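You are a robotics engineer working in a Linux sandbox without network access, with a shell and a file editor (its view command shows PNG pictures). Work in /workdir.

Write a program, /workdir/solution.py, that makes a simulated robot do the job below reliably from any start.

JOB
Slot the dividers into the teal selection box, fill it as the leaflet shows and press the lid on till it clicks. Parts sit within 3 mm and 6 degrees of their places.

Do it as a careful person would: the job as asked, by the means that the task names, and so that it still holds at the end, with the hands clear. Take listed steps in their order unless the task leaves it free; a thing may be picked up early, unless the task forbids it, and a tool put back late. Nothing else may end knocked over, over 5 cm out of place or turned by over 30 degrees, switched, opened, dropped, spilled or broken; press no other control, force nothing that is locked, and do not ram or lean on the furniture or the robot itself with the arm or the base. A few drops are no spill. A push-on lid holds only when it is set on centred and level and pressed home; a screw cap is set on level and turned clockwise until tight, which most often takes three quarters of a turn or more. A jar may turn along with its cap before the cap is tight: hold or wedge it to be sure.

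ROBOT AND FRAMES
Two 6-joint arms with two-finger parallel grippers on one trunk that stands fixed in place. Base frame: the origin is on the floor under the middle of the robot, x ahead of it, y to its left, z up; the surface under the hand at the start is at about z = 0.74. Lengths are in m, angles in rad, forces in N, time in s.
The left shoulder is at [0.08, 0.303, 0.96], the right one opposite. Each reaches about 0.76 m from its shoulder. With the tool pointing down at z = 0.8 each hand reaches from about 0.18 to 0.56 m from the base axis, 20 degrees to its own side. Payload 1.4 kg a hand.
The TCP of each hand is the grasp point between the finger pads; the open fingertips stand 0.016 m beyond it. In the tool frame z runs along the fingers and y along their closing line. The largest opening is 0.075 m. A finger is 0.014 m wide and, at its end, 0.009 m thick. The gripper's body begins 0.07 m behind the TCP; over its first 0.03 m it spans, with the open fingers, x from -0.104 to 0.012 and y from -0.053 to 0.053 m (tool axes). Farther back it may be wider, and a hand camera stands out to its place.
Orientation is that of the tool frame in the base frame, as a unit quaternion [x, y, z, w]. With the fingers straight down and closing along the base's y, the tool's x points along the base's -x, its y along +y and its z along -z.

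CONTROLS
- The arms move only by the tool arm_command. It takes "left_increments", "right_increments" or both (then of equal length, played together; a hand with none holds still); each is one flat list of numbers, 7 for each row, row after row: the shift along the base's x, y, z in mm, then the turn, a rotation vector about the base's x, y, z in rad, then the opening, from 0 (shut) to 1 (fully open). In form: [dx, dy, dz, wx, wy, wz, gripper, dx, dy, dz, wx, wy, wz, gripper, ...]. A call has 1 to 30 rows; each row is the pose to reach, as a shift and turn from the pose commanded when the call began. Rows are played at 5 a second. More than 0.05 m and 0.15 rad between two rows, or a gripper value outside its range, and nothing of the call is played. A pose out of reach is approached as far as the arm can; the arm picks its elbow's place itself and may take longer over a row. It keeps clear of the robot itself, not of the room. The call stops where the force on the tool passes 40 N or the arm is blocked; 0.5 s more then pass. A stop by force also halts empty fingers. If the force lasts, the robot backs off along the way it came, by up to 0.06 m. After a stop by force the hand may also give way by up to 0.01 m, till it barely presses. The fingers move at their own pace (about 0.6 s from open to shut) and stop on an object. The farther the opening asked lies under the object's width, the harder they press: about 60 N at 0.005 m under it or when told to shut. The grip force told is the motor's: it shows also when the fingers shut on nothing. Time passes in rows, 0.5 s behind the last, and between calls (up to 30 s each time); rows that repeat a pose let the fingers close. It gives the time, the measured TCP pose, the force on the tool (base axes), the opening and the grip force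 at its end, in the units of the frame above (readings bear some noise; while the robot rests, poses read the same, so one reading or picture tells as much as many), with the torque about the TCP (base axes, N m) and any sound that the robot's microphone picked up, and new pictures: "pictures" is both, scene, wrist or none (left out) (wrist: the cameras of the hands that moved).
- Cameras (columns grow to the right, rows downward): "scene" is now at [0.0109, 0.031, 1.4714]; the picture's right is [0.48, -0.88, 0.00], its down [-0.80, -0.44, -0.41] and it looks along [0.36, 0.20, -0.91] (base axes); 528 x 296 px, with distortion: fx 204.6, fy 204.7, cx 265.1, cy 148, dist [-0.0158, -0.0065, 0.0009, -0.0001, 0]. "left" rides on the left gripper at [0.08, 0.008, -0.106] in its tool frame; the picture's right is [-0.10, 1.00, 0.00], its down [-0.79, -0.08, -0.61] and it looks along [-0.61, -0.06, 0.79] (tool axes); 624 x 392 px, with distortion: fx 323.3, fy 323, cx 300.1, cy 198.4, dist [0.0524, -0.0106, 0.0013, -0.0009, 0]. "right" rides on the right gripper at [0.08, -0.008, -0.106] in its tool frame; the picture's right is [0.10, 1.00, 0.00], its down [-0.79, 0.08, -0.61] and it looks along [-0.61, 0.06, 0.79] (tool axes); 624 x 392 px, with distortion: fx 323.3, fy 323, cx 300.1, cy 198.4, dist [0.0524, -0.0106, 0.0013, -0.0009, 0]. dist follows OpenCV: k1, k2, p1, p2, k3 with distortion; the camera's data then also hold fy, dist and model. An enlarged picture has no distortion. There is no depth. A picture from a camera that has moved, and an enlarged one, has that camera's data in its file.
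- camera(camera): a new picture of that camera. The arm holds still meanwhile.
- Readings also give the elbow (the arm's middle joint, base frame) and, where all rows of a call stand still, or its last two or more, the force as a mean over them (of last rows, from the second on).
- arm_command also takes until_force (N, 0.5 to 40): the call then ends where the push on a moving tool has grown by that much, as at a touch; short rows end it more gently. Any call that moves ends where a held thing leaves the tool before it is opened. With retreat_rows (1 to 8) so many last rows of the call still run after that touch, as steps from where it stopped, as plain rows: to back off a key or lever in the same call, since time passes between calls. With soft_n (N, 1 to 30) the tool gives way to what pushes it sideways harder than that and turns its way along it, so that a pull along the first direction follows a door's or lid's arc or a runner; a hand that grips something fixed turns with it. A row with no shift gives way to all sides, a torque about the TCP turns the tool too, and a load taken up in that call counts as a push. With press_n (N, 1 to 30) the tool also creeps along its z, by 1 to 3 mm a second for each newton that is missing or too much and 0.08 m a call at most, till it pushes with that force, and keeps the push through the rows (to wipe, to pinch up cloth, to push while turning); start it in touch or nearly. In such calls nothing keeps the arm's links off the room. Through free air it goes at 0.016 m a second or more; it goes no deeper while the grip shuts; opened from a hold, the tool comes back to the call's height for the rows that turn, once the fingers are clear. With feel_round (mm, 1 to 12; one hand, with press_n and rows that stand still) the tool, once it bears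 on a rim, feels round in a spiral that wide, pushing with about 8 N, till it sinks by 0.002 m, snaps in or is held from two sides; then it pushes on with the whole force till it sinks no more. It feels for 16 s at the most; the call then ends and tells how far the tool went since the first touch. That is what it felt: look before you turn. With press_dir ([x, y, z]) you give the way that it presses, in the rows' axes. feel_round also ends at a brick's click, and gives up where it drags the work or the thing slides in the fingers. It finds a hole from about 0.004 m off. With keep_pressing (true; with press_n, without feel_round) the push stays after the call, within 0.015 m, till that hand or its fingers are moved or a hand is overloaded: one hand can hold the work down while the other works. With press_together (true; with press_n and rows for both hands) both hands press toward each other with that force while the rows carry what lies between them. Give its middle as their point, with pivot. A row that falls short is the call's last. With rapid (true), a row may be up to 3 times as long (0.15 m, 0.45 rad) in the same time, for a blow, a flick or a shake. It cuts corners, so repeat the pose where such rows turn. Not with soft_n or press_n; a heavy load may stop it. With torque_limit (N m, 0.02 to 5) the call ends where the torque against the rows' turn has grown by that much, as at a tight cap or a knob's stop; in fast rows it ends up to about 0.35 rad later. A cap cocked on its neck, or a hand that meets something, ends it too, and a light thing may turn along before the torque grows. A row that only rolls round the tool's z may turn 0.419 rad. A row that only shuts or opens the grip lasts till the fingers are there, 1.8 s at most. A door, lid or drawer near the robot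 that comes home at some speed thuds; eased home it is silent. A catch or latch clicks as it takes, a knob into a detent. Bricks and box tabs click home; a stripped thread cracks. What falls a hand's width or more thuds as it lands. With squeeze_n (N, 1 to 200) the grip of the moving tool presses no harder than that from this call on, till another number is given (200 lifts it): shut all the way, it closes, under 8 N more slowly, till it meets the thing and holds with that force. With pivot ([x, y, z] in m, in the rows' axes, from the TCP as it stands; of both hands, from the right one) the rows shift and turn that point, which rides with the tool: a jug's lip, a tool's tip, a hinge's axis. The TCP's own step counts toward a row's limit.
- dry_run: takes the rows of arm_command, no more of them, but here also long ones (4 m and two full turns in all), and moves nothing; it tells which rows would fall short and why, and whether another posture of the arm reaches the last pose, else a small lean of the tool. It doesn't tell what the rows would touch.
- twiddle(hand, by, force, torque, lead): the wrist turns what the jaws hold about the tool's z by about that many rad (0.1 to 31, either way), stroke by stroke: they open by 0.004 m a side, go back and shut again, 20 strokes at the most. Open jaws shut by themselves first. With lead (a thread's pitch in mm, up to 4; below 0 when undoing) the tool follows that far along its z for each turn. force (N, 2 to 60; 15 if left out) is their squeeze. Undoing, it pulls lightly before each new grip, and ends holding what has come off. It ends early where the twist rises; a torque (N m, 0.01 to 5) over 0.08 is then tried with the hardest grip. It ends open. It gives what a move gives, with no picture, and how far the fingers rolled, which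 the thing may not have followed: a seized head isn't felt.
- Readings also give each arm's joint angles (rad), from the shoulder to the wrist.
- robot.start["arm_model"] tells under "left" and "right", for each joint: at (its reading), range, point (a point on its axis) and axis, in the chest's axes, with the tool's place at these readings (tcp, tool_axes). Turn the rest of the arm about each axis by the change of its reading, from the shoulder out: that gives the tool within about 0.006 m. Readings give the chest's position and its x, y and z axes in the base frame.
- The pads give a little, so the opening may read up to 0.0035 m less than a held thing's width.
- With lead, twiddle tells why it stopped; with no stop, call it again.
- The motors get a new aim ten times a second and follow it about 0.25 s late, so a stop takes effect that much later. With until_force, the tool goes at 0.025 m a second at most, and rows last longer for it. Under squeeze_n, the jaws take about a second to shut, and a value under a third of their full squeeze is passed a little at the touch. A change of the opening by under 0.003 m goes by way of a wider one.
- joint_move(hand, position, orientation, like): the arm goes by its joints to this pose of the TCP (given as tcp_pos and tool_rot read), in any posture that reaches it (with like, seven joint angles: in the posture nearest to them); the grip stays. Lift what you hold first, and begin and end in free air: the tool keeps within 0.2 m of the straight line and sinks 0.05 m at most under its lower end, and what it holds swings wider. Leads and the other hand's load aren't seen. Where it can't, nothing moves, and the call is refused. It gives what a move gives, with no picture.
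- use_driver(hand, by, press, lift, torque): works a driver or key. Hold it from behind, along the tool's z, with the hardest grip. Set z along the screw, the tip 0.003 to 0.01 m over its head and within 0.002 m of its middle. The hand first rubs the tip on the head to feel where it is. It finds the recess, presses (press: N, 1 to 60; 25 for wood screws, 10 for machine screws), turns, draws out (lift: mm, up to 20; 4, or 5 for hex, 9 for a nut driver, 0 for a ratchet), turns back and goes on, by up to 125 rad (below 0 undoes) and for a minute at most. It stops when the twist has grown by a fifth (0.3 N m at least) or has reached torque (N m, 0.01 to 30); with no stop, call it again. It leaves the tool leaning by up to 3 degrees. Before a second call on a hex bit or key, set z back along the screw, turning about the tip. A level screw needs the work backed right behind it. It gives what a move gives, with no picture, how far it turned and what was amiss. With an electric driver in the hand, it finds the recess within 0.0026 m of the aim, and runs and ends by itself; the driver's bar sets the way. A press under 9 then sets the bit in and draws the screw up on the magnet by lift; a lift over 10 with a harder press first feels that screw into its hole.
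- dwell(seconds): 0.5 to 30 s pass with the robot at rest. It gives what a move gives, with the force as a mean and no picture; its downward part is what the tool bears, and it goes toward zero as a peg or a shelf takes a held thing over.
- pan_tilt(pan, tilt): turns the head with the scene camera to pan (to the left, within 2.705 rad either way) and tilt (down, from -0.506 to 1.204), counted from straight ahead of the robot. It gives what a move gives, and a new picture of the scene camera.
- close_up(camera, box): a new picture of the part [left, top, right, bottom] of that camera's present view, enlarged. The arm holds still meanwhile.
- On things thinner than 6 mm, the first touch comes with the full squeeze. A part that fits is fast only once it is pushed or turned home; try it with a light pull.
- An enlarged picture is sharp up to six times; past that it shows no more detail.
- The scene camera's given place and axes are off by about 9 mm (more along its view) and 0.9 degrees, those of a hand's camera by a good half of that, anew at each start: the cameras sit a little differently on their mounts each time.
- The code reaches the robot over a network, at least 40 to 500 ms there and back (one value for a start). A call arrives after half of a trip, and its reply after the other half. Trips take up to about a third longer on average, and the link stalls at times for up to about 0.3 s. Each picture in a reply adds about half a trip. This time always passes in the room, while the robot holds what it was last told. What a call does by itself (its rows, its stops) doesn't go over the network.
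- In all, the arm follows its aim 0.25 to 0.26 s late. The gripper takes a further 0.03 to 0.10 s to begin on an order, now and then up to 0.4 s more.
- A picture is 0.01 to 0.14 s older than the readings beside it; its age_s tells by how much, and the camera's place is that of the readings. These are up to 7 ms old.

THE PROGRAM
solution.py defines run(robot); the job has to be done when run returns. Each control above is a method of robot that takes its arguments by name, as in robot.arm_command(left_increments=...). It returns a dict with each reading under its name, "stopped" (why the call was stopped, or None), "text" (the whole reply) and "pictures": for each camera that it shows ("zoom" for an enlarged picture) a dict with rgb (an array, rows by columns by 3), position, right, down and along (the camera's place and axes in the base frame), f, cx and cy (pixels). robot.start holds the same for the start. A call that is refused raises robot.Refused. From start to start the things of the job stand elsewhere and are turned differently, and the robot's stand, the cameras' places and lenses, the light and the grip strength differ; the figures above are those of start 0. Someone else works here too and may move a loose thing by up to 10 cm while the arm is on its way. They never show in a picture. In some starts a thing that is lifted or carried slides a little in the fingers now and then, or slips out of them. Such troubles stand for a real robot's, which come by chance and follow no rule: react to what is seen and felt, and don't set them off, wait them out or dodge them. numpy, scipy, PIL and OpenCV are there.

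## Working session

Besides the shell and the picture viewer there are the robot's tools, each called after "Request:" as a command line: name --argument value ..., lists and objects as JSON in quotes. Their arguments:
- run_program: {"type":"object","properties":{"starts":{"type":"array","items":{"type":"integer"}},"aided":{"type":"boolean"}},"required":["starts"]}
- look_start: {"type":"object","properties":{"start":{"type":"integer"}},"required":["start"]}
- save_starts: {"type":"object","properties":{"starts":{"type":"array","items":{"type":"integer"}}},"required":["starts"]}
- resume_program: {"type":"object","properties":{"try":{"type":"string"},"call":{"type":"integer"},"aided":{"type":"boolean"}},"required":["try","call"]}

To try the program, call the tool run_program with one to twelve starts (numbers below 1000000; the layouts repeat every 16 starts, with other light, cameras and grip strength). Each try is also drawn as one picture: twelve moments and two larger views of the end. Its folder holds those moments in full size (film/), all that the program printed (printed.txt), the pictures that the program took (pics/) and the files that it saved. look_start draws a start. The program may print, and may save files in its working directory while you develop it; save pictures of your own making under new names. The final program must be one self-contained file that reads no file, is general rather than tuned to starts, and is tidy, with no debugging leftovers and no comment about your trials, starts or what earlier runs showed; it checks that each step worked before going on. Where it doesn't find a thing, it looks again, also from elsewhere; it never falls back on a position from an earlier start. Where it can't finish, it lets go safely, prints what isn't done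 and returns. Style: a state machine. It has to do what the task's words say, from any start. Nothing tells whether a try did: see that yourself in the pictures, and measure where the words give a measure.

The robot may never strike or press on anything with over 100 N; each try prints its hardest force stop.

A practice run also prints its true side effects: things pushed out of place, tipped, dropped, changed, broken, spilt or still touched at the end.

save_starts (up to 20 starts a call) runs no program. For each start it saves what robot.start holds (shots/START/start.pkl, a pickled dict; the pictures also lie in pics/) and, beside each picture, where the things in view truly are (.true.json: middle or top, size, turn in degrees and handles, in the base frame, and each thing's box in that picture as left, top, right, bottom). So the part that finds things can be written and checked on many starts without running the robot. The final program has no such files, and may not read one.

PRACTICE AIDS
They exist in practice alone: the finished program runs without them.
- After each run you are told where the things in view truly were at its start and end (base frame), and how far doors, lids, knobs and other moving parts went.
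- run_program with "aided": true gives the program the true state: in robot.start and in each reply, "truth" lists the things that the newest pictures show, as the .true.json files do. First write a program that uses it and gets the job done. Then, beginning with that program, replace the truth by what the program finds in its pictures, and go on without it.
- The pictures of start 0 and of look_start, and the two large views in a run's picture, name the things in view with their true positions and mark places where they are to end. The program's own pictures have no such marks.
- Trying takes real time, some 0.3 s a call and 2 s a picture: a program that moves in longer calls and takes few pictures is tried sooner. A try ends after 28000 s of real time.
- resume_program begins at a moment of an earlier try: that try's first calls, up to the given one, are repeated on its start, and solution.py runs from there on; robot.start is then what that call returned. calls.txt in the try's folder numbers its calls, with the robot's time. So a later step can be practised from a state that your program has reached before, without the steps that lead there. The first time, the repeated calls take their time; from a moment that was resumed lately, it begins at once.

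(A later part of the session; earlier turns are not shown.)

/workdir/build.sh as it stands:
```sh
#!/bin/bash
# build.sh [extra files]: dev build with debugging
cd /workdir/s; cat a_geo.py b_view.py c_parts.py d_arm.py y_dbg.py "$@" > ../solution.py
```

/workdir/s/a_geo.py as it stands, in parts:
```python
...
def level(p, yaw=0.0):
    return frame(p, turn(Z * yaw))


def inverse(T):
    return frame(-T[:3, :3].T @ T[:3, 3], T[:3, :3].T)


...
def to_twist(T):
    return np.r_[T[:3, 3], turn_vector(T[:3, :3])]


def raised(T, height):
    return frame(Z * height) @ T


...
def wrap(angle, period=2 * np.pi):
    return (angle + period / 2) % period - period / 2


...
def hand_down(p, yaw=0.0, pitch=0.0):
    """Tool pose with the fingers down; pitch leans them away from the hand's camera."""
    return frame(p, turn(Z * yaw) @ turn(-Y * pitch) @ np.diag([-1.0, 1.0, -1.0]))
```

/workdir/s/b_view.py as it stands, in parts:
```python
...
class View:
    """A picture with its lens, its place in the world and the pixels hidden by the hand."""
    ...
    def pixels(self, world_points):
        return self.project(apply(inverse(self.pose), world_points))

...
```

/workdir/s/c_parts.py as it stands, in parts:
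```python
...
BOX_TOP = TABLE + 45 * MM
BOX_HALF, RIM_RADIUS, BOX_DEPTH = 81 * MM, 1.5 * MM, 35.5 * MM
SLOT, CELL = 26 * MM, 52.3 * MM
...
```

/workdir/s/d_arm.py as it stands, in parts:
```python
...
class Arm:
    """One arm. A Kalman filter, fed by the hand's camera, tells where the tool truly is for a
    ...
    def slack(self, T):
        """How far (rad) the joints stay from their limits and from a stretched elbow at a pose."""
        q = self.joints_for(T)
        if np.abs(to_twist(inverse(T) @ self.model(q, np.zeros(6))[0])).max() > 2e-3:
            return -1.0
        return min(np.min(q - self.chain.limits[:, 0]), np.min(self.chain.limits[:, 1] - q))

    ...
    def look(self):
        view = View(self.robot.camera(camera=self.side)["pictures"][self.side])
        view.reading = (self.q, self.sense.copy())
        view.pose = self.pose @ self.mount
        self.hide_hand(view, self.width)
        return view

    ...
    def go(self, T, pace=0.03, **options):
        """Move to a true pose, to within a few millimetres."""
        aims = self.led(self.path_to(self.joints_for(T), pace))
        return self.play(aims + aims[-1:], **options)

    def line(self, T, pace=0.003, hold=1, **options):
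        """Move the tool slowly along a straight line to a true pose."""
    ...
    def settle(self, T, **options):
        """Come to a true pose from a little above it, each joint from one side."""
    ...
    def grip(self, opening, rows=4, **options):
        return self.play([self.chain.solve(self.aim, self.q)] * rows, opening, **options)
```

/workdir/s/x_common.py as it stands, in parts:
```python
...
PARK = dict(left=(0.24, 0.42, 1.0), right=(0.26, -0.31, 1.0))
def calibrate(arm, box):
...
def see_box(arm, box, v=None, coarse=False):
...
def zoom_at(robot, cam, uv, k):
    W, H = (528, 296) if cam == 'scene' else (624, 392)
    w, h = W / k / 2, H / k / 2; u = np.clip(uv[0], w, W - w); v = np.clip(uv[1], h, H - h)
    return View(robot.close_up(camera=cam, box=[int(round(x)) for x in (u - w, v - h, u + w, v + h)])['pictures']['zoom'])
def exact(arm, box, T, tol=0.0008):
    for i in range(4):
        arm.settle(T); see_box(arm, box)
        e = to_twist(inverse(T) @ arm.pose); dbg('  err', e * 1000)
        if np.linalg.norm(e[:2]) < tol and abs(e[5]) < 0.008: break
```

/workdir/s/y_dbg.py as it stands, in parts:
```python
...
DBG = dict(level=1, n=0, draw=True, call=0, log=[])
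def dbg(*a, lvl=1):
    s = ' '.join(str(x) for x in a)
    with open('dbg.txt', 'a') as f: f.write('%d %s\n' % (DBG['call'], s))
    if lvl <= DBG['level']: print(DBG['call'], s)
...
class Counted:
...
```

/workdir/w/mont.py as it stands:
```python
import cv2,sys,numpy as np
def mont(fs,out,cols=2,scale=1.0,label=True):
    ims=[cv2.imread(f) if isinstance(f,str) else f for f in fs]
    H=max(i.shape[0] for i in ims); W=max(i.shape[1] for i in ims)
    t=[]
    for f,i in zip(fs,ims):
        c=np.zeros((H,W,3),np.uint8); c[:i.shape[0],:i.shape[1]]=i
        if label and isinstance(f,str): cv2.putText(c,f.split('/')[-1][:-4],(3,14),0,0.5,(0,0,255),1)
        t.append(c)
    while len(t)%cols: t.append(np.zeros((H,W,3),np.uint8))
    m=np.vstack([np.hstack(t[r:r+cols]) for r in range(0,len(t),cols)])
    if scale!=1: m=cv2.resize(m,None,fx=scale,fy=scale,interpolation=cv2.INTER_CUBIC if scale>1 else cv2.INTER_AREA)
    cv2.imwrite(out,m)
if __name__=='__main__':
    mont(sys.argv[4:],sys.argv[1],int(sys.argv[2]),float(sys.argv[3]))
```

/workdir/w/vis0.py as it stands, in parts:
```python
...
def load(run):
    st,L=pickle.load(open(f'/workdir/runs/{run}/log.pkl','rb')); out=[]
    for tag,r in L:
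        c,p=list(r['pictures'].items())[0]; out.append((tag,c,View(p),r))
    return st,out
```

```bash
cd /workdir/runs/013_start1; cut -c1-170 printed.txt | head -62; ls | tr '\n' ' '; ls pics | grep png | tr '\n' ' '
```

```text
15 mount right [-4.8  3.  -0.3 -3.3 -2.1  4.5] share 1.00
15 box right [ -0.2  12.5  -0.9  45.8 -15.6  18.5] share 0.99 n 176 surprise 1.2 True
15 box right [-0.8 -2.   1.5  0.   3.5 -2.4] share 0.92 n 178 surprise 1.1 True
15 box right [-0.5 -1.1 -0.6 -1.9  0.3 -4.5] share 0.97 n 135 surprise 1.0 True
15 box right [ 0.8  0.6 -0.1 -7.6 -3.1 -1.9] share 0.89 n 160 surprise 1.2 True
15 box right [-0.8 -0.6 -0.2  3.  -2.6  1.5] share 0.97 n 160 surprise 1.2 True
15 box right [ 1.1  0.6  0.   2.1 -7.2  0.2] share 0.96 n 164 surprise 1.3 True
18 settle right [ 0.3  5.5  7.7  6.3 -2.4 -2.1] [  1.    5.4   2.3 -19.3   2.6  -2.2]
22 width 1.9 21.0
28 box right [ 0.9  0.   0.6 -0.1 -1.2 -1.1] share 0.97 n 155 surprise 0.8 True
29 settle right [-0.6 -0.5 -8.8  0.4  7.8  3.3] [-0.7 -2.8 -2.4 11.8 -0.5  3.8]
30 box right [-0.1  0.4 -0.3 -1.5  0.8 -0.4] share 0.95 n 151 surprise 1.0 True
30   err [-0.2 -3.  -2.8 13.  -1.9  3.9]
31 settle right [-1.6  1.2 -4.6  0.7 -1.4  0.4] [-0.3 -1.  -0.4  1.1 -2.9  2. ]
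32 box right [-0.3  0.2 -0.4 -1.2  1.7  1.2] share 0.95 n 151 surprise 1.3 True
32   err [-0.1 -1.3 -0.8  2.5 -4.   2.9]
33 settle right [-2.4  4.  -7.2  7.6  0.8 -3.4] [ 1.1 -0.7 -0.1 -2.7  3.6 -1. ]
34 box right [ 0.1 -0.4  0.  -1.7  1.  -0. ] share 0.93 n 149 surprise 1.2 True
34   err [ 0.8 -0.6 -0.1 -2.   2.6 -1.2]
35 settle right [  2.2   3.1   6.4 -10.2   3.5   1. ] [-0.4  0.2  2.9  3.   2.1 -1.2]
36 box right [ 0.2  0.6  0.5  1.2 -0.9  0. ] share 0.91 n 148 surprise 1.5 True
36   err [ 0.2  0.4  3.5  1.9  3.3 -1. ]
38 placed [ 1.4 -0.6  1.5  4.7  1.7  1. ] [-0.4 -1.1  3.9]
39 box right [ 0.2 -0.  -0.4 -0.1 -0.5 -1.7] share 0.82 n 108 surprise 0.9 True
39 placed [ 1.2 -0.4  1.   4.7  1.5 -0.5] [-0.4 -1.1  3.9]
42 box right [ 0.5  0.5  1.8  1.3 -2.4 -0.2] share 0.90 n 139 surprise 1.5 True
42 [([0.416, -0.013, 0.761], -90.0, 0), ([0.327, -0.279, 0.759], -89.0, 0), ([0.36, -0.279, 0.759], -89.0, 180), ([0.393, -0.278, 0.759], -89.0, 180)]
45 settle right [ 1.7 -1.8  6.5  4.2 -1.9 -1.9] [ 0.1  3.3  0.7 -9.1  0.3 -3.5]
49 width 2.3 20.6
55 box right [-0.   0.3 -0.3 -0.4 -1.1  0.5] share 0.97 n 149 surprise 0.7 True
56 settle right [ 0.5 -5.1  3.4 -4.4  7.4  6.3] [ 0.2 -0.9 -1.4  9.7  0.3  5.8]
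57 box right [-1.1  0.5 -0.5 -1.   0.8  0. ] share 0.92 n 144 surprise 1.4 True
57   err [ 0.5 -2.  -1.8 11.1 -0.6  6.2]
58 settle right [-1.8 -1.6  3.3 -1.5  0.9 -5.5] [ 1.  -0.5  0.   0.5  0.7 -3.7]
59 box right [ 0.1 -0.2 -0.1 -1.7 -1.9 -1.1] share 0.95 n 148 surprise 1.2 True
59   err [ 0.8 -0.4 -0.  -0.7 -0.5 -4.5]
60 settle right [-3.9 -1.7 -2.2  2.  -4.9 -5.4] [ 0.2 -1.1 -1.  -2.3 -4.6 -1.5]
61 box right [-0.   0.1 -0.1 -0.1 -1.2 -0.2] share 0.95 n 147 surprise 0.7 True
61   err [ 0.3 -1.1 -1.1 -3.1 -4.8 -1.6]
62 settle right [ 1.6 -1.6  2.3 -2.2  0.5  1. ] [-0.4  0.5 -0.1  1.3 -0.8 -0.6]
63 box right [ 0.1  0.6  0.8  1.  -2.5  0.4] share 0.94 n 145 surprise 2.2 True
63   err [ 0.1  0.5  0.5 -0.7  0.4 -0.1]
65 placed [-0.8 -0.2  1.  -3.4  0.4  0.9] [ 0.4 -1.2  5.2]
66 box right [-0.3 -0.   0.1 -0.1 -0.5 -0.9] share 0.83 n 104 surprise 0.6 True
66 placed [-1.2 -0.3  1.1 -3.   0.4  0.2] [ 0.4 -1.2  5.2]
69 box right [ 1.2 -2.2 -0.6 -4.4 -1.5 -3.9] share 0.97 n 143 surprise 2.5 True
69 [([0.416, -0.014, 0.761], -90.0, 0), ([0.364, -0.014, 0.761], -90.0, 0), ([0.358, -0.279, 0.759], -90.0, 180), ([0.391, -0.279, 0.759], -90.0, 180)]
72 settle right [ 1.6  7.2  4.3 -2.3 -2.7  3.4] [-0.3  2.6  2.8 -9.6 -0.7  2.1]
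76 width 2.2 20.5
82 box right [-0.6  0.5 -0.1  1.1  1.4  0.1] share 0.94 n 145 surprise 0.6 True
83 settle right [ -1.6  19.3 -53.6  37.9   4.5  -0.1] [-3.9  1.5 -4.3  5.7 -0.1  1.5]
84 box right [ 1.4  0.7  0.4  3.1 -4.5 -0.9] share 0.89 n 136 surprise 1.6 True
84   err [-2.5  1.  -3.7  8.5  4.5  0.7]
85 settle right [-0.7 16.8 -9.3 11.4  6.7 -0.1] [ 0.8 -2.7  4.9 17.2 10.2  0.9]
86 box right [-0.  -0.6 -0.3 -0.6  1.4 -2.1] share 0.88 n 138 surprise 1.1 True
86   err [ 0.8 -2.   4.5 16.1  8.4 -0.7]
87 settle right [ 2.4  0.4 -1.7  0.1  2.   5.5] [ 0.2  1.  -0.1  0.9 -2.1  3.1]
88 box right [ 0.2  0.4  0.2  1.2 -1.1  0.4] share 0.87 n 136 surprise 0.9 True
88   err [ 0.4  0.7  0.1  1.8 -1.2  3.5]
89 settle right [-1.8  0.8 -3.2  2.7 -2.8 -5.3] [-0.4 -0.3 -0.6 -2.1  1.9 -3.4]
90 box right [-0.   0.2  0.1  0.7  0.   0.3] share 0.88 n 137 surprise 0.5 True
90   err [-0.5 -0.4 -0.5 -1.6  2.  -3.1]
calls.txt dbg.txt film film.png fit015_001.jpg fit015_002.jpg fit015_003.jpg fit015_004.jpg fit015_005.jpg fit015_006.jpg fit015_007.jpg fit028_008.jpg fit030_009.jpg fit032_010.jpg fit034_011.jpg fit036_012.jpg fit039_013.jpg fit042_014.jpg fit055_015.jpg fit057_016.jpg fit059_017.jpg fit061_018.jpg fit063_019.jpg fit066_020.jpg fit069_021.jpg fit082_022.jpg fit084_023.jpg fit086_024.jpg fit088_025.jpg fit090_026.jpg fit093_027.jpg fit096_028.jpg fit109_029.jpg fit111_030.jpg fit113_031.jpg fit115_032.jpg fit118_033.jpg fit121_034.jpg keep.pkl pics printed.txt solution.py 000_left.png 000_right.png 000_scene.png 003_scene.png 005_right.png 008_right.png 010_right.png 013_right.png 015_right.png 018_right.png 021_right.png 023_right.png 026_right.png 028_right.png 032_right.png 035_right.png 037_right.png 040_right.png 042_right.png 045_right.png 046_zoom.png 048_right.png 052_right.png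 055_right.png 057_right.png 060_right.png 062_right.png 066_right.png 069_right.png 071_right.png 074_right.png 076_right.png 079_right.png 080_zoom.png 082_right.png 086_right.png 088_right.png 091_right.png 093_right.png 095_right.png 099_right.png 102_right.png 104_right.png 106_right.png 109_right.png 111_right.png 112_zoom.png 115_right.png 118_right.png 121_right.png 123_right.png 125_right.png 128_right.png 131_right.png 134_right.png 136_right.png 138_right.png 141_right.png 142_zoom.png 144_right.png 147_right.png 
```

```bash
cd /workdir/runs/013_start1/pics; python3 ../../../w/mont.py ../../../w/a.png 3 0.85 018_right.png 021_right.png 023_right.png 026_right.png 045_right.png 046_zoom.png 048_right.png 091_right.png 093_right.png 111_right.png 112_zoom.png 147_right.png
```

```text
(no output)
```

View /workdir/w/a.png

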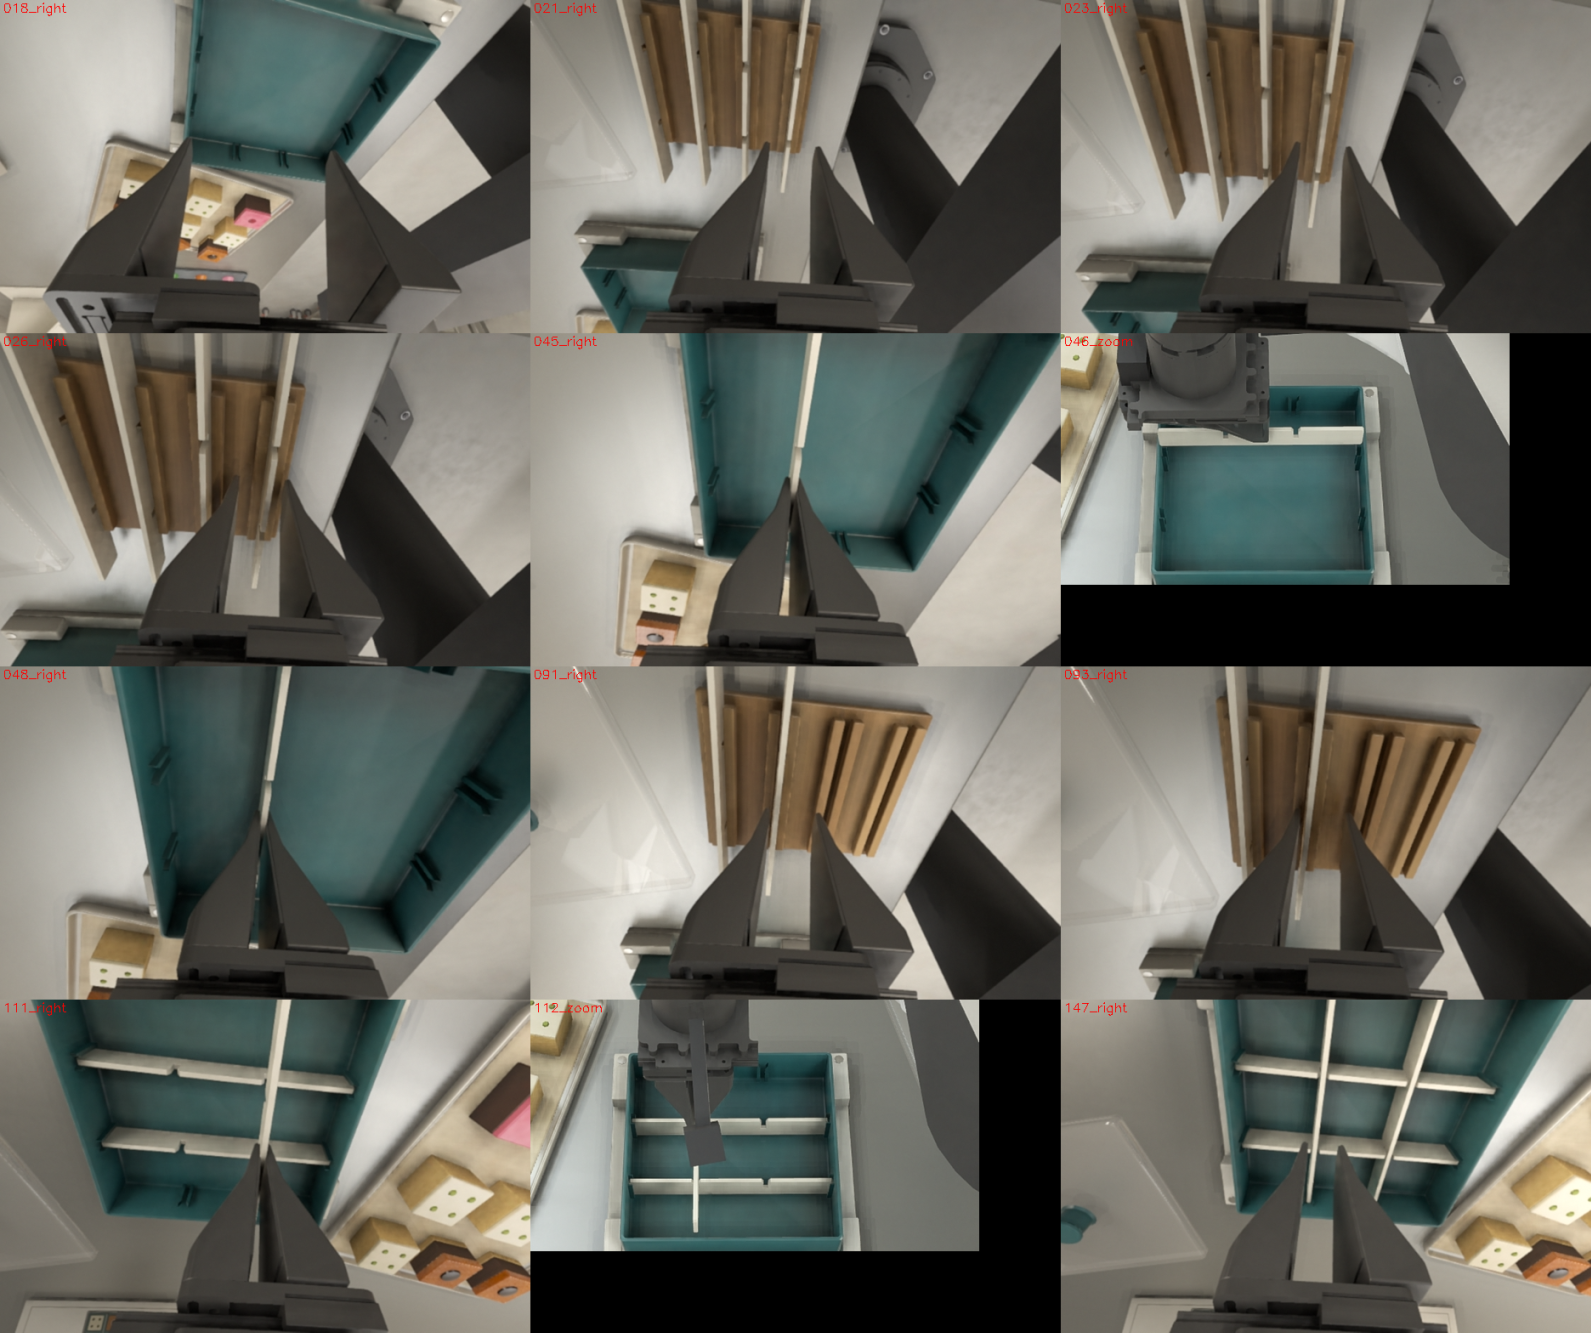

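```bash
cd /workdir/s && tail -2 ../runs/013_start1/calls.txt && cat > x2.py <<'EOF'
def run(robot):
    robot = Counted(robot); DBG['level'] = 1
    print(robot.start.keys())
    st = dict(pickle.load(open('/workdir/shots/1/start.pkl', 'rb')))
    for k in robot.start:
        if k != 'pictures' and not k.endswith(('tcp_pos', 'tool_rot')): st[k] = robot.start[k]
    robot.start = st
    L, R = Arm(robot, 'left'), Arm(robot, 'right')
    R.go(hand_down(PARK['right']))
    tr = pickle.load(open('/workdir/w/truth1.pkl', 'rb'))
    box = level([0.389, -0.014, BOX_TOP])
    calibrate(L, box)
    cells = [(0, 0), (1, 0), (0, 1), (-1, 0), (0, -1), (1, 1), (-1, 1), (-1, -1), (1, -1)]
    things = [t for n in ('raspberry brownie', 'toffee brownie', 'pistachio blondie') for t in tr if t['name'] == n]
    for t, (i, j) in zip(things, cells):
        c = np.array(t['centre'][:2] + [0.774]); yaw = wrap(np.radians(t['yaw']), np.pi / 2)
        pyaw = -np.pi / 2 if (j != 0 and i == 0) else 0.0
        for pitch in np.radians([0, 8, 16, 24, 32]):
            G = hand_down(c + Z * 0.009, yaw, pitch)
            P = hand_down(box[:3, 3] + np.array([i, j, 0]) * CELL - Y * j * abs(i) * 0.0008 + Z * (-BOX_DEPTH + 0.030 + 0.009), pyaw, pitch)
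            if min(L.slack(T) for T in (G, P, raised(G, 0.06), raised(P, 0.06))) > 0.07: break
        dbg('== cell', i, j, 'pitch', np.degrees(pitch))
        L.go(raised(G, 0.07), opening=0.056); L.look()
        L.settle(raised(G, 0.025)); L.settle(raised(G, 0.025)); L.look()
        L.line(G)
        r = L.grip(0, 6, squeeze_n=10); dbg('width', L.width * 1000, r['left_finger_force'], to_twist(inverse(G) @ L.pose) * 1000)
        L.line(raised(G, 0.06), 0.008); L.look()
        L.go(raised(P, 0.06))
        DBG['level'] = 0; exact(L, box, raised(P, 0.04)); DBG['level'] = 1
        r = L.line(raised(P, -0.001), 0.003, hold=2)
        DBG['level'] = 0; see_box(L, box); DBG['level'] = 1
        dbg('placed', to_twist(inverse(P) @ L.pose) * 1000, L.force, L.width * 1000)
        L.grip(0.044); dbg('opened', to_twist(inverse(P) @ L.pose) * 1000, L.width * 1000)
        L.line(raised(P, 0.05), 0.006); L.look()
        near = [u for u in robot.last['truth'] if u['name'] == t['name'] and np.linalg.norm(np.array(u['centre'][:2]) - P[:2, 3]) < 0.03]
        dbg([(((np.array(u['centre']) - box[:3, 3]) * 1000 - np.array([i, j, 0]) * 52.3), u['yaw'], u['tilt']) for u in near])
EOF
python3 - <<'EOF'
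import json,pickle
pickle.dump(json.load(open('/workdir/shots/1/pics/000_scene.true.json'))['things'],open('/workdir/w/truth1.pkl','wb'))
EOF
../build.sh x_common.py x2.py
```

```text
120 212.1 s arm_command
121 212.2 s camera
```

Request:
resume_program --try "013_start1" --call 121 --aided true

```text
start 1: the program ran to its end; ended at 617 s after 188 calls; force stops 0; side effects: none; picture: runs/014_start1/film.png
truly, at the start (base frame, m): cream divider middle [0.285, -0.28, 0.759], turned -89.0 degrees; cream divider middle [0.318, -0.279, 0.759], turned -89.0 degrees; cream divider middle [0.351, -0.279, 0.759], turned -89.0 degrees; cream divider middle [0.384, -0.278, 0.759], turned -89.0 degrees; raspberry brownie middle [0.369, 0.183, 0.759], turned -102.0 degrees; toffee brownie middle [0.407, 0.32, 0.759], turned -109.0 degrees; toffee brownie middle [0.474, 0.29, 0.759], turned -138.0 degrees; toffee brownie middle [0.553, 0.28, 0.759], turned -107.0 degrees; toffee brownie middle [0.535, 0.212, 0.759], turned -102.0 degrees; pistachio blondie middle [0.388, 0.252, 0.759], turned -109.0 degrees; pistachio blondie middle [0.461, 0.232, 0.759], turned -104.0 degrees; pistachio blondie middle [0.443, 0.163, 0.759], turned -107.0 degrees; pistachio blondie middle [0.516, 0.143, 0.759], turned -102.0 degrees; clear lid middle [0.52, -0.245, 0.756], turned -165.0 degrees; pink tip cover middle [0.346, 0.51, 0.761], turned -90.0 degrees; teal selection box middle [0.39, -0.015, 0.765], turned -90.0 degrees
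truly, at the end (base frame, m): cream divider middle [0.494, 0.018, 0.772], turned -90.0 degrees; cream divider middle [0.441, 0.017, 0.772], turned -90.0 degrees; cream divider middle [0.467, 0.044, 0.776], turned -180.0 degrees; cream divider middle [0.468, -0.004, 0.78], turned 176.0 degrees; raspberry brownie middle [0.471, 0.02, 0.777], turned -89.0 degrees; toffee brownie middle [0.521, 0.016, 0.776], turned -89.0 degrees; toffee brownie middle [0.469, 0.07, 0.784], turned 95.0 degrees; toffee brownie middle [0.42, 0.02, 0.787], turned -92.0 degrees; toffee brownie middle [0.472, -0.022, 0.776], turned 176.0 degrees; pistachio blondie middle [0.512, 0.052, 0.804], turned 91.0 degrees; pistachio blondie middle [0.527, 0.239, 0.759], turned -112.0 degrees; pistachio blondie middle [0.444, 0.162, 0.759], turned -108.0 degrees; pistachio blondie middle [0.52, 0.168, 0.764], turned 121.0 degrees; clear lid middle [0.52, -0.245, 0.756], turned -165.0 degrees; teal selection box middle [0.467, 0.016, 0.777], turned -90.0 degrees; divider rack middle [0.34, -0.281, 0.748], turned -89.0 degrees
  0.   -1.7  -1.4  -3.4   8.6 -24. ] share 0.92 n 156 surprise 0.6 True
11 box left [ 1.2 -0.8  0.6 -4.1  0.  -2.2] share 0.84 n 166 surprise 0.6 True
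11 box left [ 1.9 -1.6  1.3 -2.1 -5.6  2.9] share 0.92 n 138 surprise 1.6 True
11 box left [  0.3  -2.    1.6   3.6 -10.4   3.4] share 0.87 n 153 surprise 1.7 True
11 box left [ 0.4 -1.9  0.8 -5.3 -0.7  0.5] share 0.78 n 119 surprise 1.1 True
11 == cell 0 0 pitch 0.0
18 width 31.0 6.9 [-0.5  0.3  0.1  3.2 -3.  -2.2]
29 placed [ -0.1  -1.9 -19.5   6.6  -0.    0.8] [ 3.9 -2.  11.5] 30.900000000000002
30 opened [ -1.2  -0.8 -23.1   9.4  -0.3  -1.1] 44.1
32 [(array([ -1.,  -3., -20.]), -90.0, 0)]
32 == cell 1 0 pitch 8.0
39 width 31.2 7.7 [-1.1 -0.6  0.5 -1.4 -6.4 -2.9]
48 placed [-0.5 -1.  -1.2  2.3 -1.4 -1.9] [0.8 0.4 3.1] 31.2
49 opened [-0.5 -0.5 -0.7 -0.7 -2.4 -3.8] 39.1
51 [(array([-1.3, -1. , 11. ]), -90.0, 2)]
51 == cell 0 1 pitch 0.0
58 width 31.3 7.8 [ 1.3  0.7  2.7  1.1  1.2 -3.5]
69 placed [ 0.2 -0.4 -5.2 -0.3 -1.8 -0.3] [0.4 1.7 5. ] 31.2
70 opened [  0.7   4.   -7.3 -16.5  -0.6   0.8] 44.2
72 [(array([  3. ,  -4.3, -17. ]), 91.0, 5)]
72 == cell -1 0 pitch 8.0
79 width 30.700000000000003 7.4 [ 1.7 -1.4  1.6  8.1  2.1 -0.9]
86 placed [  1.3   1.9 -20.5  -4.3   7.5   1.4] [-1.2  1.8 13. ] 30.200000000000003
87 opened [  0.9   3.7 -22.3  -8.2  10.9   0.8] 44.6
89 [(array([-0.7, -2. , -2. ]), -94.0, 35)]
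89 == cell 0 -1 pitch 8.0
96 width 31.7 7.2 [ 0.4  0.4 -0.5 -0.3 -2.  -1.7]
105 placed [-10.9   4.2 -14.2 -21.8 -39.9   2.5] [ 1.  -0.6  6.8] 31.7
106 opened [-11.4   5.7 -13.6 -28.6 -43.5  -4.8] 43.7
108 [(array([-2. , -6.7,  3. ]), 175.0, 42)]
108 == cell 1 1 pitch 0.0
115 width 38.0 6.7 [ 2.2 -1.2  1.9  8.   5.1  3.1]
122 placed [  0.7  -0.4 -21.4   6.5  -0.1  -0.7] [ 1.8 -0.1 12. ] 38.3
123 opened [  0.6  -0.1 -23.8   5.4  -2.    0.4] 43.8
125 [(array([  2.7, -15.3, -12. ]), -101.0, 84)]
125 == cell -1 1 pitch 0.0
132 width 0.0 8.7 [ 0.3  0.2  0.7  3.3 -4.7  4.6]
141 placed [ 1.3 -1.3  1.4  0.7  2.5  1.3] [1.3 0.1 3. ] 0.0
142 opened [ 1.8 -3.6  1.6 11.5  3.7  7.3] 36.900000000000006
144 []
144 == cell -1 -1 pitch 0.0
151 width 0.1 2.9 [ -3.4  12.5 -23.3 -48.1 -17.1  -1.2]
162 placed [-0.4 -0.3 -0.8  5.2 -4.7  0.5] [0.5 0.3 3.4] 0.1
163 opened [ 0.2  1.8  4.1 -7.1 -0.6  0.3] 44.1
165 []
165 == cell 1 -1 pitch 16.0
172 width 0.0 45.8 [-23.7  -2.7 -11.6   1.9 -85.3   8.2]
185 placed [ -1.4   1.5 -16.2   1.3   2.1   2.3] [ 7.2 -7.  11.1] 0.0
186 opened [ -3.6   4.6 -16.9  -5.    0.1   1.9] 44.1
188 []
```

```bash
cd /workdir/runs/014_start1; sed -n 1,60p dbg.txt | cut -c1-150; ls pics | grep png | head -24 | tr '\n' ' '; python3 ../../w/mont.py ../../w/a.png 3 0.85 $(ls pics/*left.png | sed -n 6,17p)
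```

```text
11 mount left [-2.9  1.6 -0.9  2.9 -2.9  0.7] share 1.00
11 box left [  0.   -1.7  -1.4  -3.4   8.6 -24. ] share 0.92 n 156 surprise 0.6 True
11 box left [ 1.2 -0.8  0.6 -4.1  0.  -2.2] share 0.84 n 166 surprise 0.6 True
11 box left [ 1.9 -1.6  1.3 -2.1 -5.6  2.9] share 0.92 n 138 surprise 1.6 True
11 box left [  0.3  -2.    1.6   3.6 -10.4   3.4] share 0.87 n 153 surprise 1.7 True
11 box left [ 0.4 -1.9  0.8 -5.3 -0.7  0.5] share 0.78 n 119 surprise 1.1 True
11 == cell 0 0 pitch 0.0
14 settle left [ 1.2 -2.3  7.1  3.8 -9.7  6.5] [ 3.5 -1.8  0.2  8.3 10.  -5.4]
15 settle left [ 3.2 -3.3 10.1 -3.2  1.3  2.5] [ 2.7 -0.6  0.8 -1.8  3.4  0.7]
18 width 31.0 6.9 [-0.5  0.3  0.1  3.2 -3.  -2.2]
22 settle left [ -1.6  -5.1   7.5 -10.6   6.2  -2.8] [ -2.1   0.7  -0.1   0.6 -10.3   1.3]
23 box left [-1.  -0.4  0.5 -0.2  2.3 -3.4] share 0.82 n 119 surprise 1.1 True
23   err [ -3.2   0.5  -0.2   2.4 -14.1  -2. ]
24 settle left [-1.8 -3.8  4.5 -7.   0.3  1.4] [-1.3 -0.1 -0.4  3.9 -5.  -3.1]
25 box left [ 0.2 -0.   0.3 -0.   0.5  0.1] share 0.85 n 124 surprise 0.8 True
25   err [-1.1 -0.  -0.2  3.8 -5.2 -2.9]
26 settle left [-1.5 -0.7 -3.9  5.2 -1.5 -1.5] [-0.2  0.4 -1.4  0.8  1.5  0. ]
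27 box left [ 0.1  0.1 -0.2  0.6  0.2  0.4] share 0.82 n 121 surprise 0.6 True
27   err [-0.1  0.3 -1.6  1.3  1.3  0.5]
29 box left [-0.8 -0.2 -1.7  1.7  1.8 -1.1] share 0.85 n 128 surprise 2.2 True
29 placed [ -0.1  -1.9 -19.5   6.6  -0.    0.8] [ 3.9 -2.  11.5] 30.900000000000002
30 opened [ -1.2  -0.8 -23.1   9.4  -0.3  -1.1] 44.1
32 [(array([ -1.,  -3., -20.]), -90.0, 0)]
32 == cell 1 0 pitch 8.0
35 settle left [5.8 2.5 8.9 2.1 3.5 6.1] [ 3.9 -3.1  2.   1.9 13.9 -1.1]
36 settle left [-1.2  2.5 -5.1  6.1 -0.5 -3.9] [-0.   0.5 -0.3  1.5  3.   2.5]
39 width 31.2 7.7 [-1.1 -0.6  0.5 -1.4 -6.4 -2.9]
43 settle left [  1.1   2.7 -14.3   3.6  14.6  -0.2] [ -3.3  -0.   -1.6  -6.4 -15.2   0.8]
44 box left [ 0.7 -1.3  0.7 -3.3 -3.5 -0.2] share 0.80 n 101 surprise 1.2 True
44   err [ -2.1   1.   -0.2 -10.2 -10.5   2.2]
45 settle left [-1.   4.   3.5 -6.5  0.6 -1.3] [-0.1  0.5  2.9 -1.2  0.4  0.4]
46 box left [-0.  -0.3  0.2 -1.1 -0.7 -0.1] share 0.81 n 103 surprise 0.7 True
46   err [-0.1  0.7  3.1 -1.9  0.8  0.4]
48 box left [-0.5 -0.8  0.4 -2.2  0.3 -1.6] share 0.86 n 107 surprise 1.0 True
48 placed [-0.5 -1.  -1.2  2.3 -1.4 -1.9] [0.8 0.4 3.1] 31.2
49 opened [-0.5 -0.5 -0.7 -0.7 -2.4 -3.8] 39.1
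51 [(array([-1.3, -1. , 11. ]), -90.0, 2)]
51 == cell 0 1 pitch 0.0
54 settle left [ 4.5 -9.7 13.6 -1.6  5.3  9. ] [ 2.8  0.6 -0.9 -5.7 -1.7 -4.4]
55 settle left [-1.5  0.3 -8.4  5.4 -1.7 -3. ] [-1.4 -0.6 -1.8  3.1 -1.   1.6]
58 width 31.3 7.8 [ 1.3  0.7  2.7  1.1  1.2 -3.5]
62 settle left [-0.9 13.4 -8.5 12.2 -1.7 -2.8] [ 1.5 -1.3  3.2 13.6 10.5  1.6]
63 box left [ 1.6  0.7  1.2  0.8 -3.6 -0.2] share 0.24 n 42 surprise 1.4 False
63   err [ 0.3 -1.5  2.9 12.8  7.8  3.4]
64 settle left [ -2.   10.7 -16.4  11.3  -0.1  -2.6] [-0.1  1.4  0.5  4.2  3.8  0.5]
65 box left [ 1.1  1.2  0.8  2.2 -1.4 -0.4] share 0.27 n 47 surprise 1.4 False
65   err [-0.1  1.4  0.5  4.2  3.8  0.5]
66 settle left [-0.  -5.3  9.6 -7.7 -0.1 -0.6] [ 0.3 -0.3  0.1 -2.4 -2.4  0.7]
67 box left [ 1.3  1.4  1.6  2.2 -1.2 -1.2] share 0.27 n 47 surprise 2.0 False
67   err [ 0.3 -0.3  0.1 -2.4 -2.4  0.7]
69 box left [ 1.3 -1.1  1.6 -7.9 -2.7  4.1] share 0.26 n 40 surprise 1.8 False
69 placed [ 0.2 -0.4 -5.2 -0.3 -1.8 -0.3] [0.4 1.7 5. ] 31.2
70 opened [  0.7   4.   -7.3 -16.5  -0.6   0.8] 44.2
72 [(array([  3. ,  -4.3, -17. ]), 91.0, 5)]
72 == cell -1 0 pitch 8.0
75 settle left [ 3.3 -9.4  9.8 -3.5  6.5  4.6] [-0.1 -0.9 -2.1 -6.6 -1.5 -1.1]
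76 settle left [ 2.3 -2.4 -1.2 -3.5  4.5  4.6] [-1.8 -0.3 -1.1 -5.7 -5.8 -1.9]
79 width 30.700000000000003 7.4 [ 1.7 -1.4  1.6  8.1  2.1 -0.9]
83 settle left [-1.3  2.8 -2.7  1.6 -0.1 -2. ] [-0.4  0.4  0.5 -1.3  1.3  0.8]
84 box left [ 1.  -2.6  0.8 -3.8 -3.2 -6.1] share 0.17 n 30 surprise 2.4 False
149_right.png 153_left.png 155_left.png 157_left.png 160_left.png 162_left.png 164_left.png 168_left.png 172_left.png 176_left.png 178_left.png 180_left.png 183_left.png 186_left.png 188_left.png 192_left.png 196_left.png 200_left.png 202_left.png 204_left.png 208_left.png 210_left.png 213_left.png 218_left.png 
```

View /workdir/w/a.png

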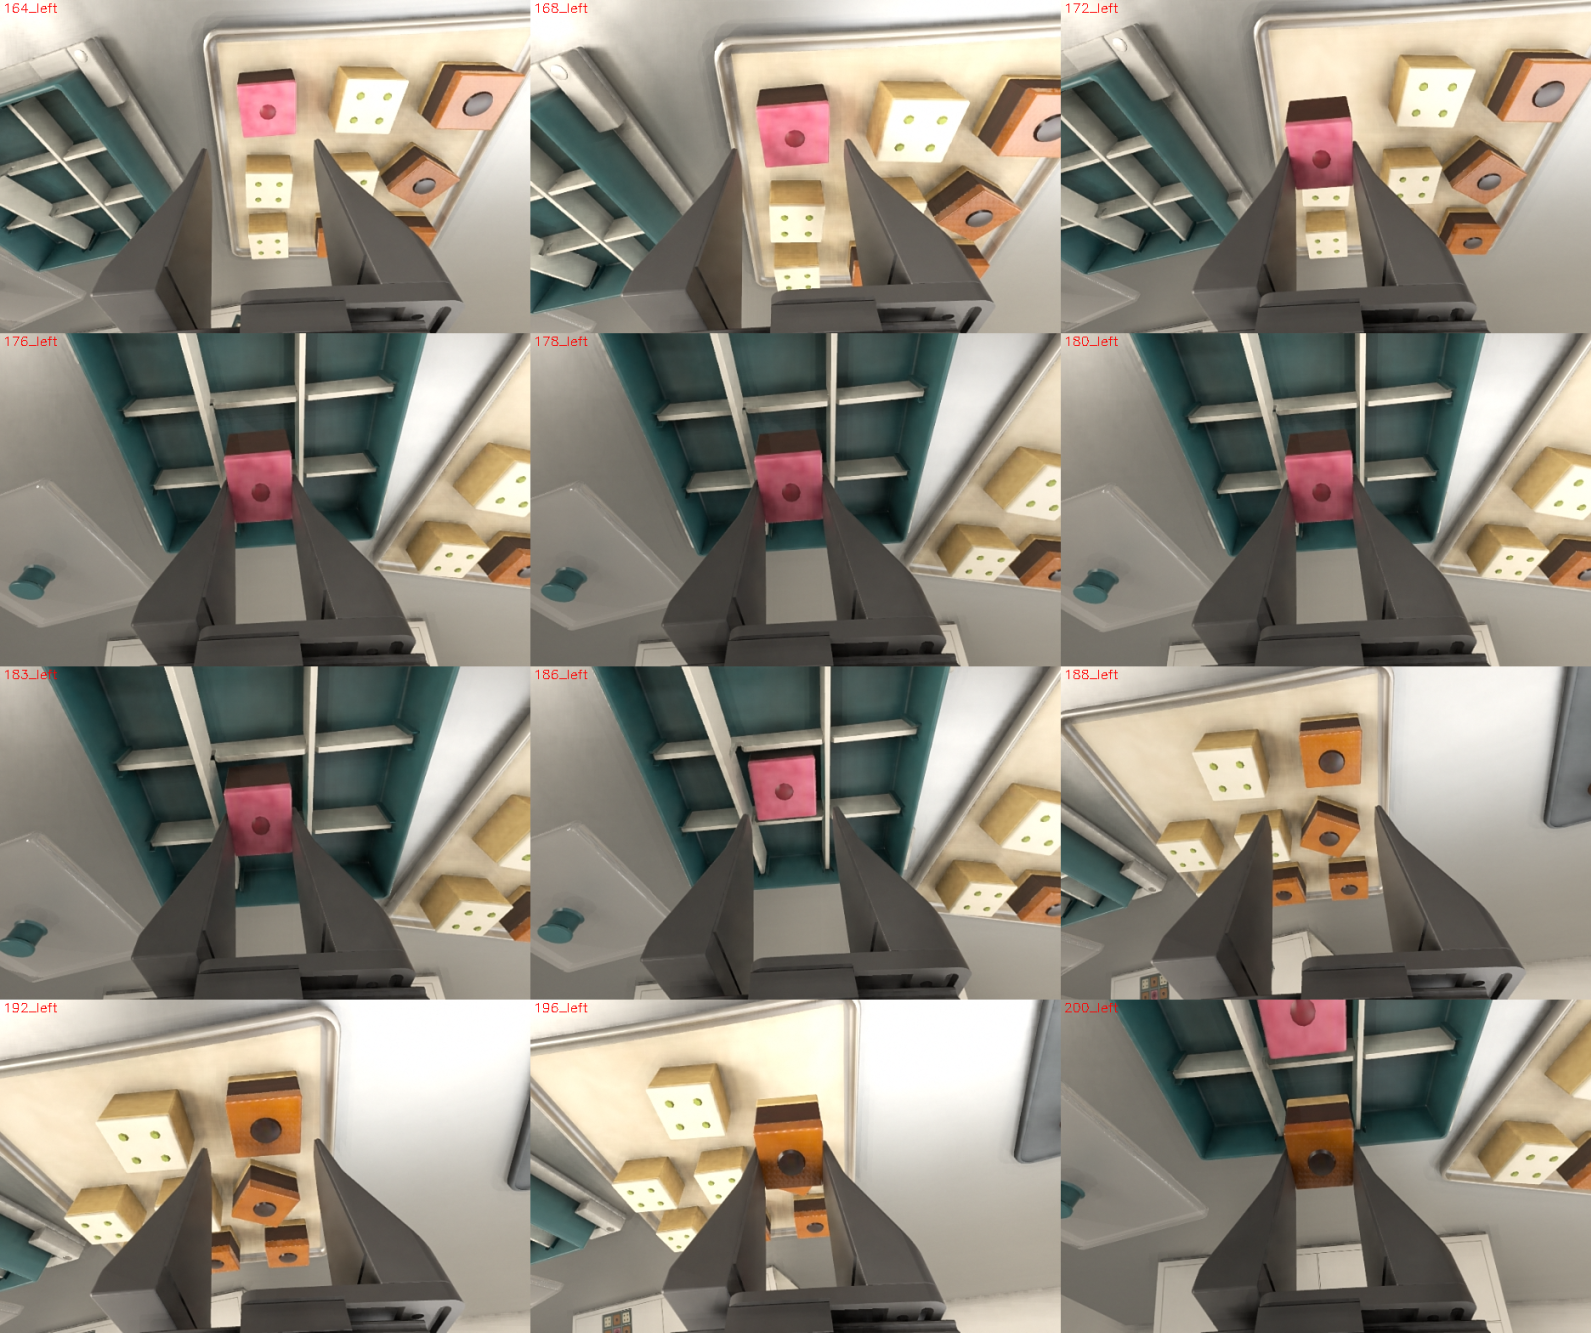

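```bash
cd /workdir/runs/014_start1; python3 - <<'EOF'
import cv2,sys
sys.path.insert(0,'/workdir/w')
from mont import mont
ims=[cv2.resize(cv2.imread(f'pics/{n}_left.png')[40:280,180:440],None,fx=2,fy=2,interpolation=cv2.INTER_CUBIC) for n in (172,180,183,186,202,204,208,210,213)]
mont(ims,'/workdir/w/a.png',3,1)
EOF
```

```text
(no output)
```

View /workdir/w/a.png

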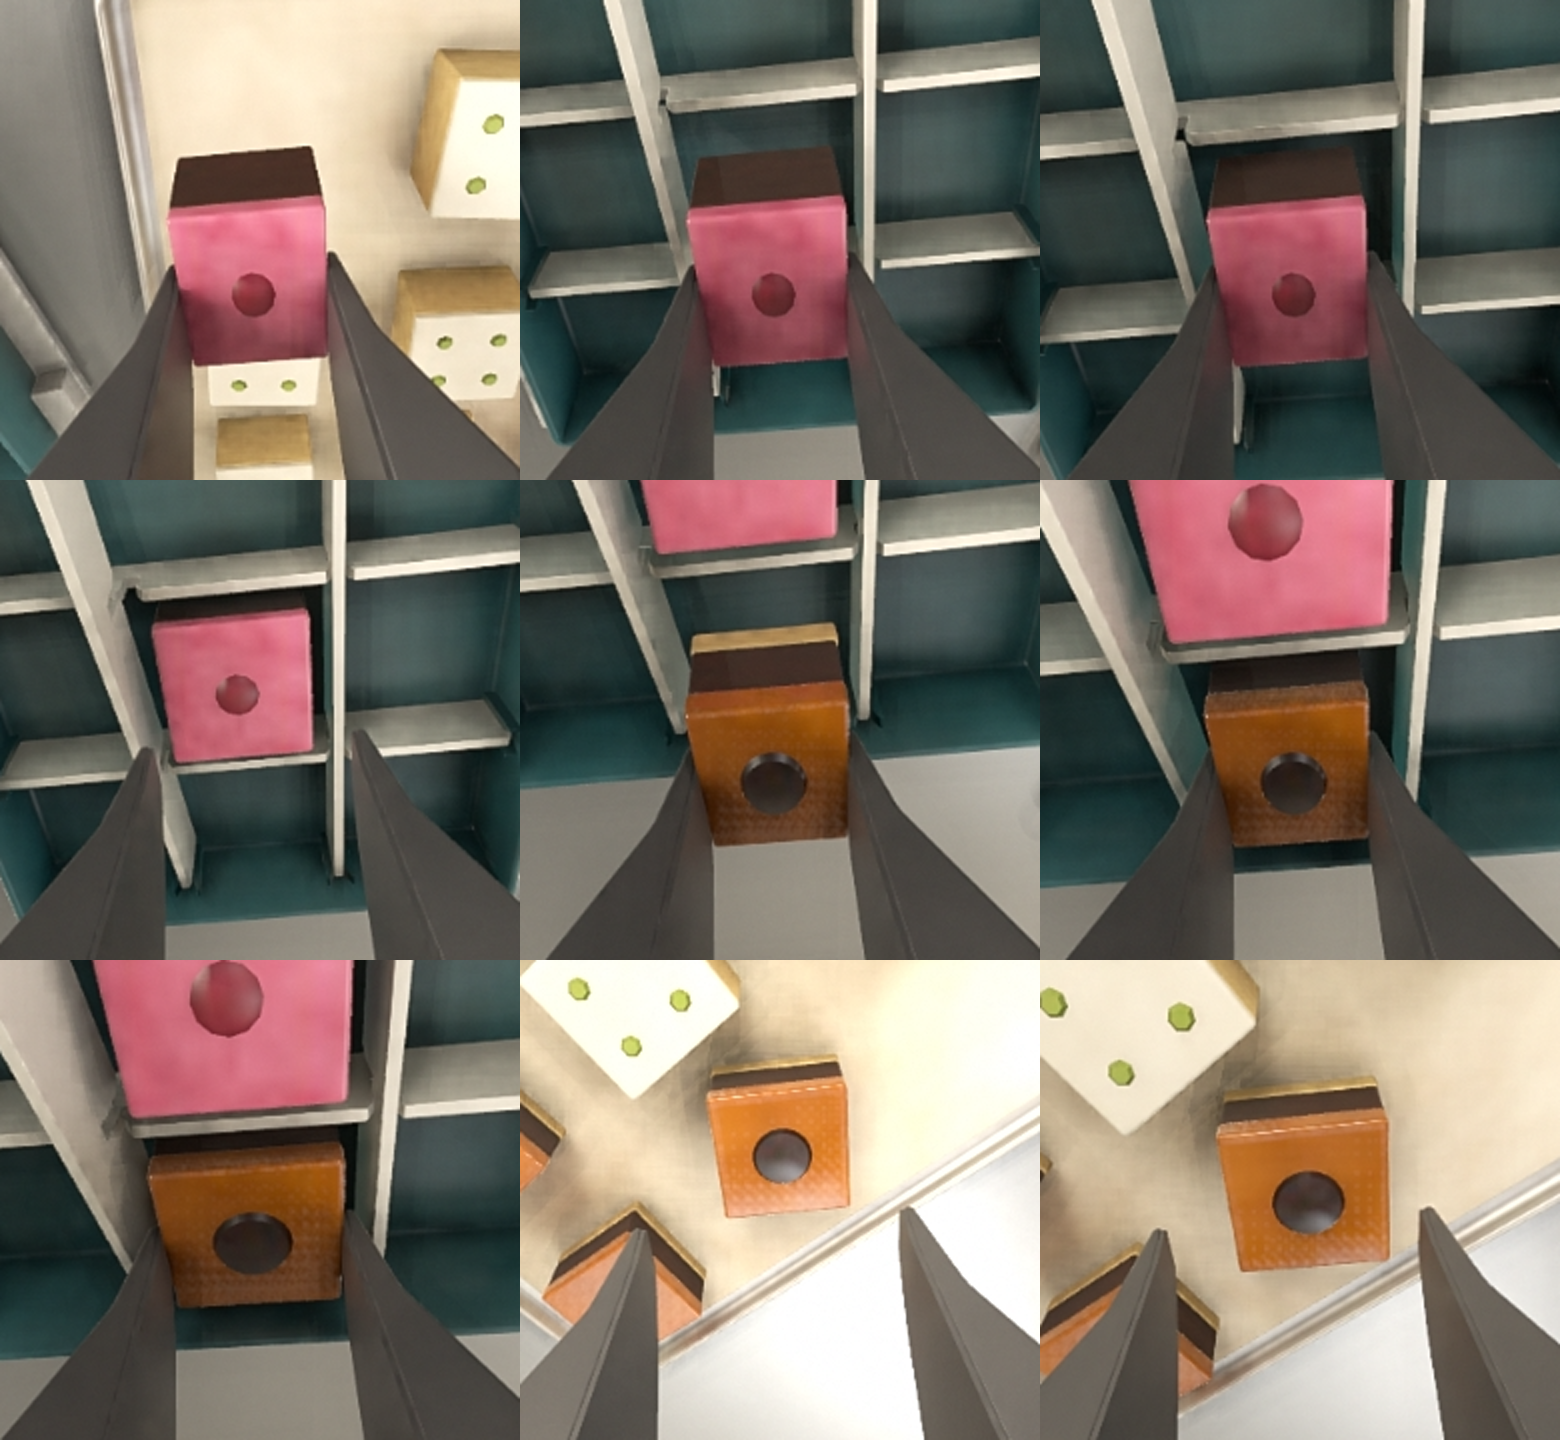

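```bash
cd /workdir/s && sed -n '1,3p;145,154p' ../runs/014_start1/calls.txt; cat > x3.py <<'EOF'
def run(robot):
    np.set_printoptions(precision=3)
    print(robot.start['text'][:1500])
    sc = View(robot.camera(camera='scene')['pictures']['scene'])
    zoom_at(robot, 'scene', sc.pixels([0.389, -0.014, 0.79]), 6)
    for k in range(5):
        r = robot.arm_command(left_increments=[0, 0, 0, 0, 0, 0, 0] * 2, pictures='none')
        print([l for l in r['text'].split('\n') if not l.startswith(('right', 'truth', 'chest', 'head'))])
        break
    zoom_at(robot, 'left', (310, 160), 3)
    r = robot.arm_command(left_increments=[0, 0, 0, 0, 0, 0, 0.5] * 6, pictures='none')
    print([l for l in r['text'].split('\n') if not l.startswith(('right', 'truth', 'chest', 'head'))])
    zoom_at(robot, 'left', (310, 160), 3)
    zoom_at(robot, 'scene', sc.pixels([0.389, -0.014, 0.79]), 6)
    r = robot.arm_command(left_increments=[0, 0, 0, 0, 0, 0, 0.59] * 6, pictures='none')
    print([l for l in r['text'].split('\n') if not l.startswith(('right', 'truth', 'chest', 'head'))])
    zoom_at(robot, 'left', (310, 160), 3)
    zoom_at(robot, 'scene', sc.pixels([0.389, -0.014, 0.79]), 6)
EOF
../build.sh x_common.py x3.py
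```

```text
1 1.7 s arm_command
2 4.4 s arm_command
3 5.7 s pan_tilt
145 262.9 s arm_command
146 263.1 s camera
147 266.5 s arm_command
148 266.6 s camera
149 271.3 s arm_command
150 271.4 s camera
151 274.0 s arm_command
152 276.3 s arm_command
153 276.4 s camera
154 280.3 s arm_command
```

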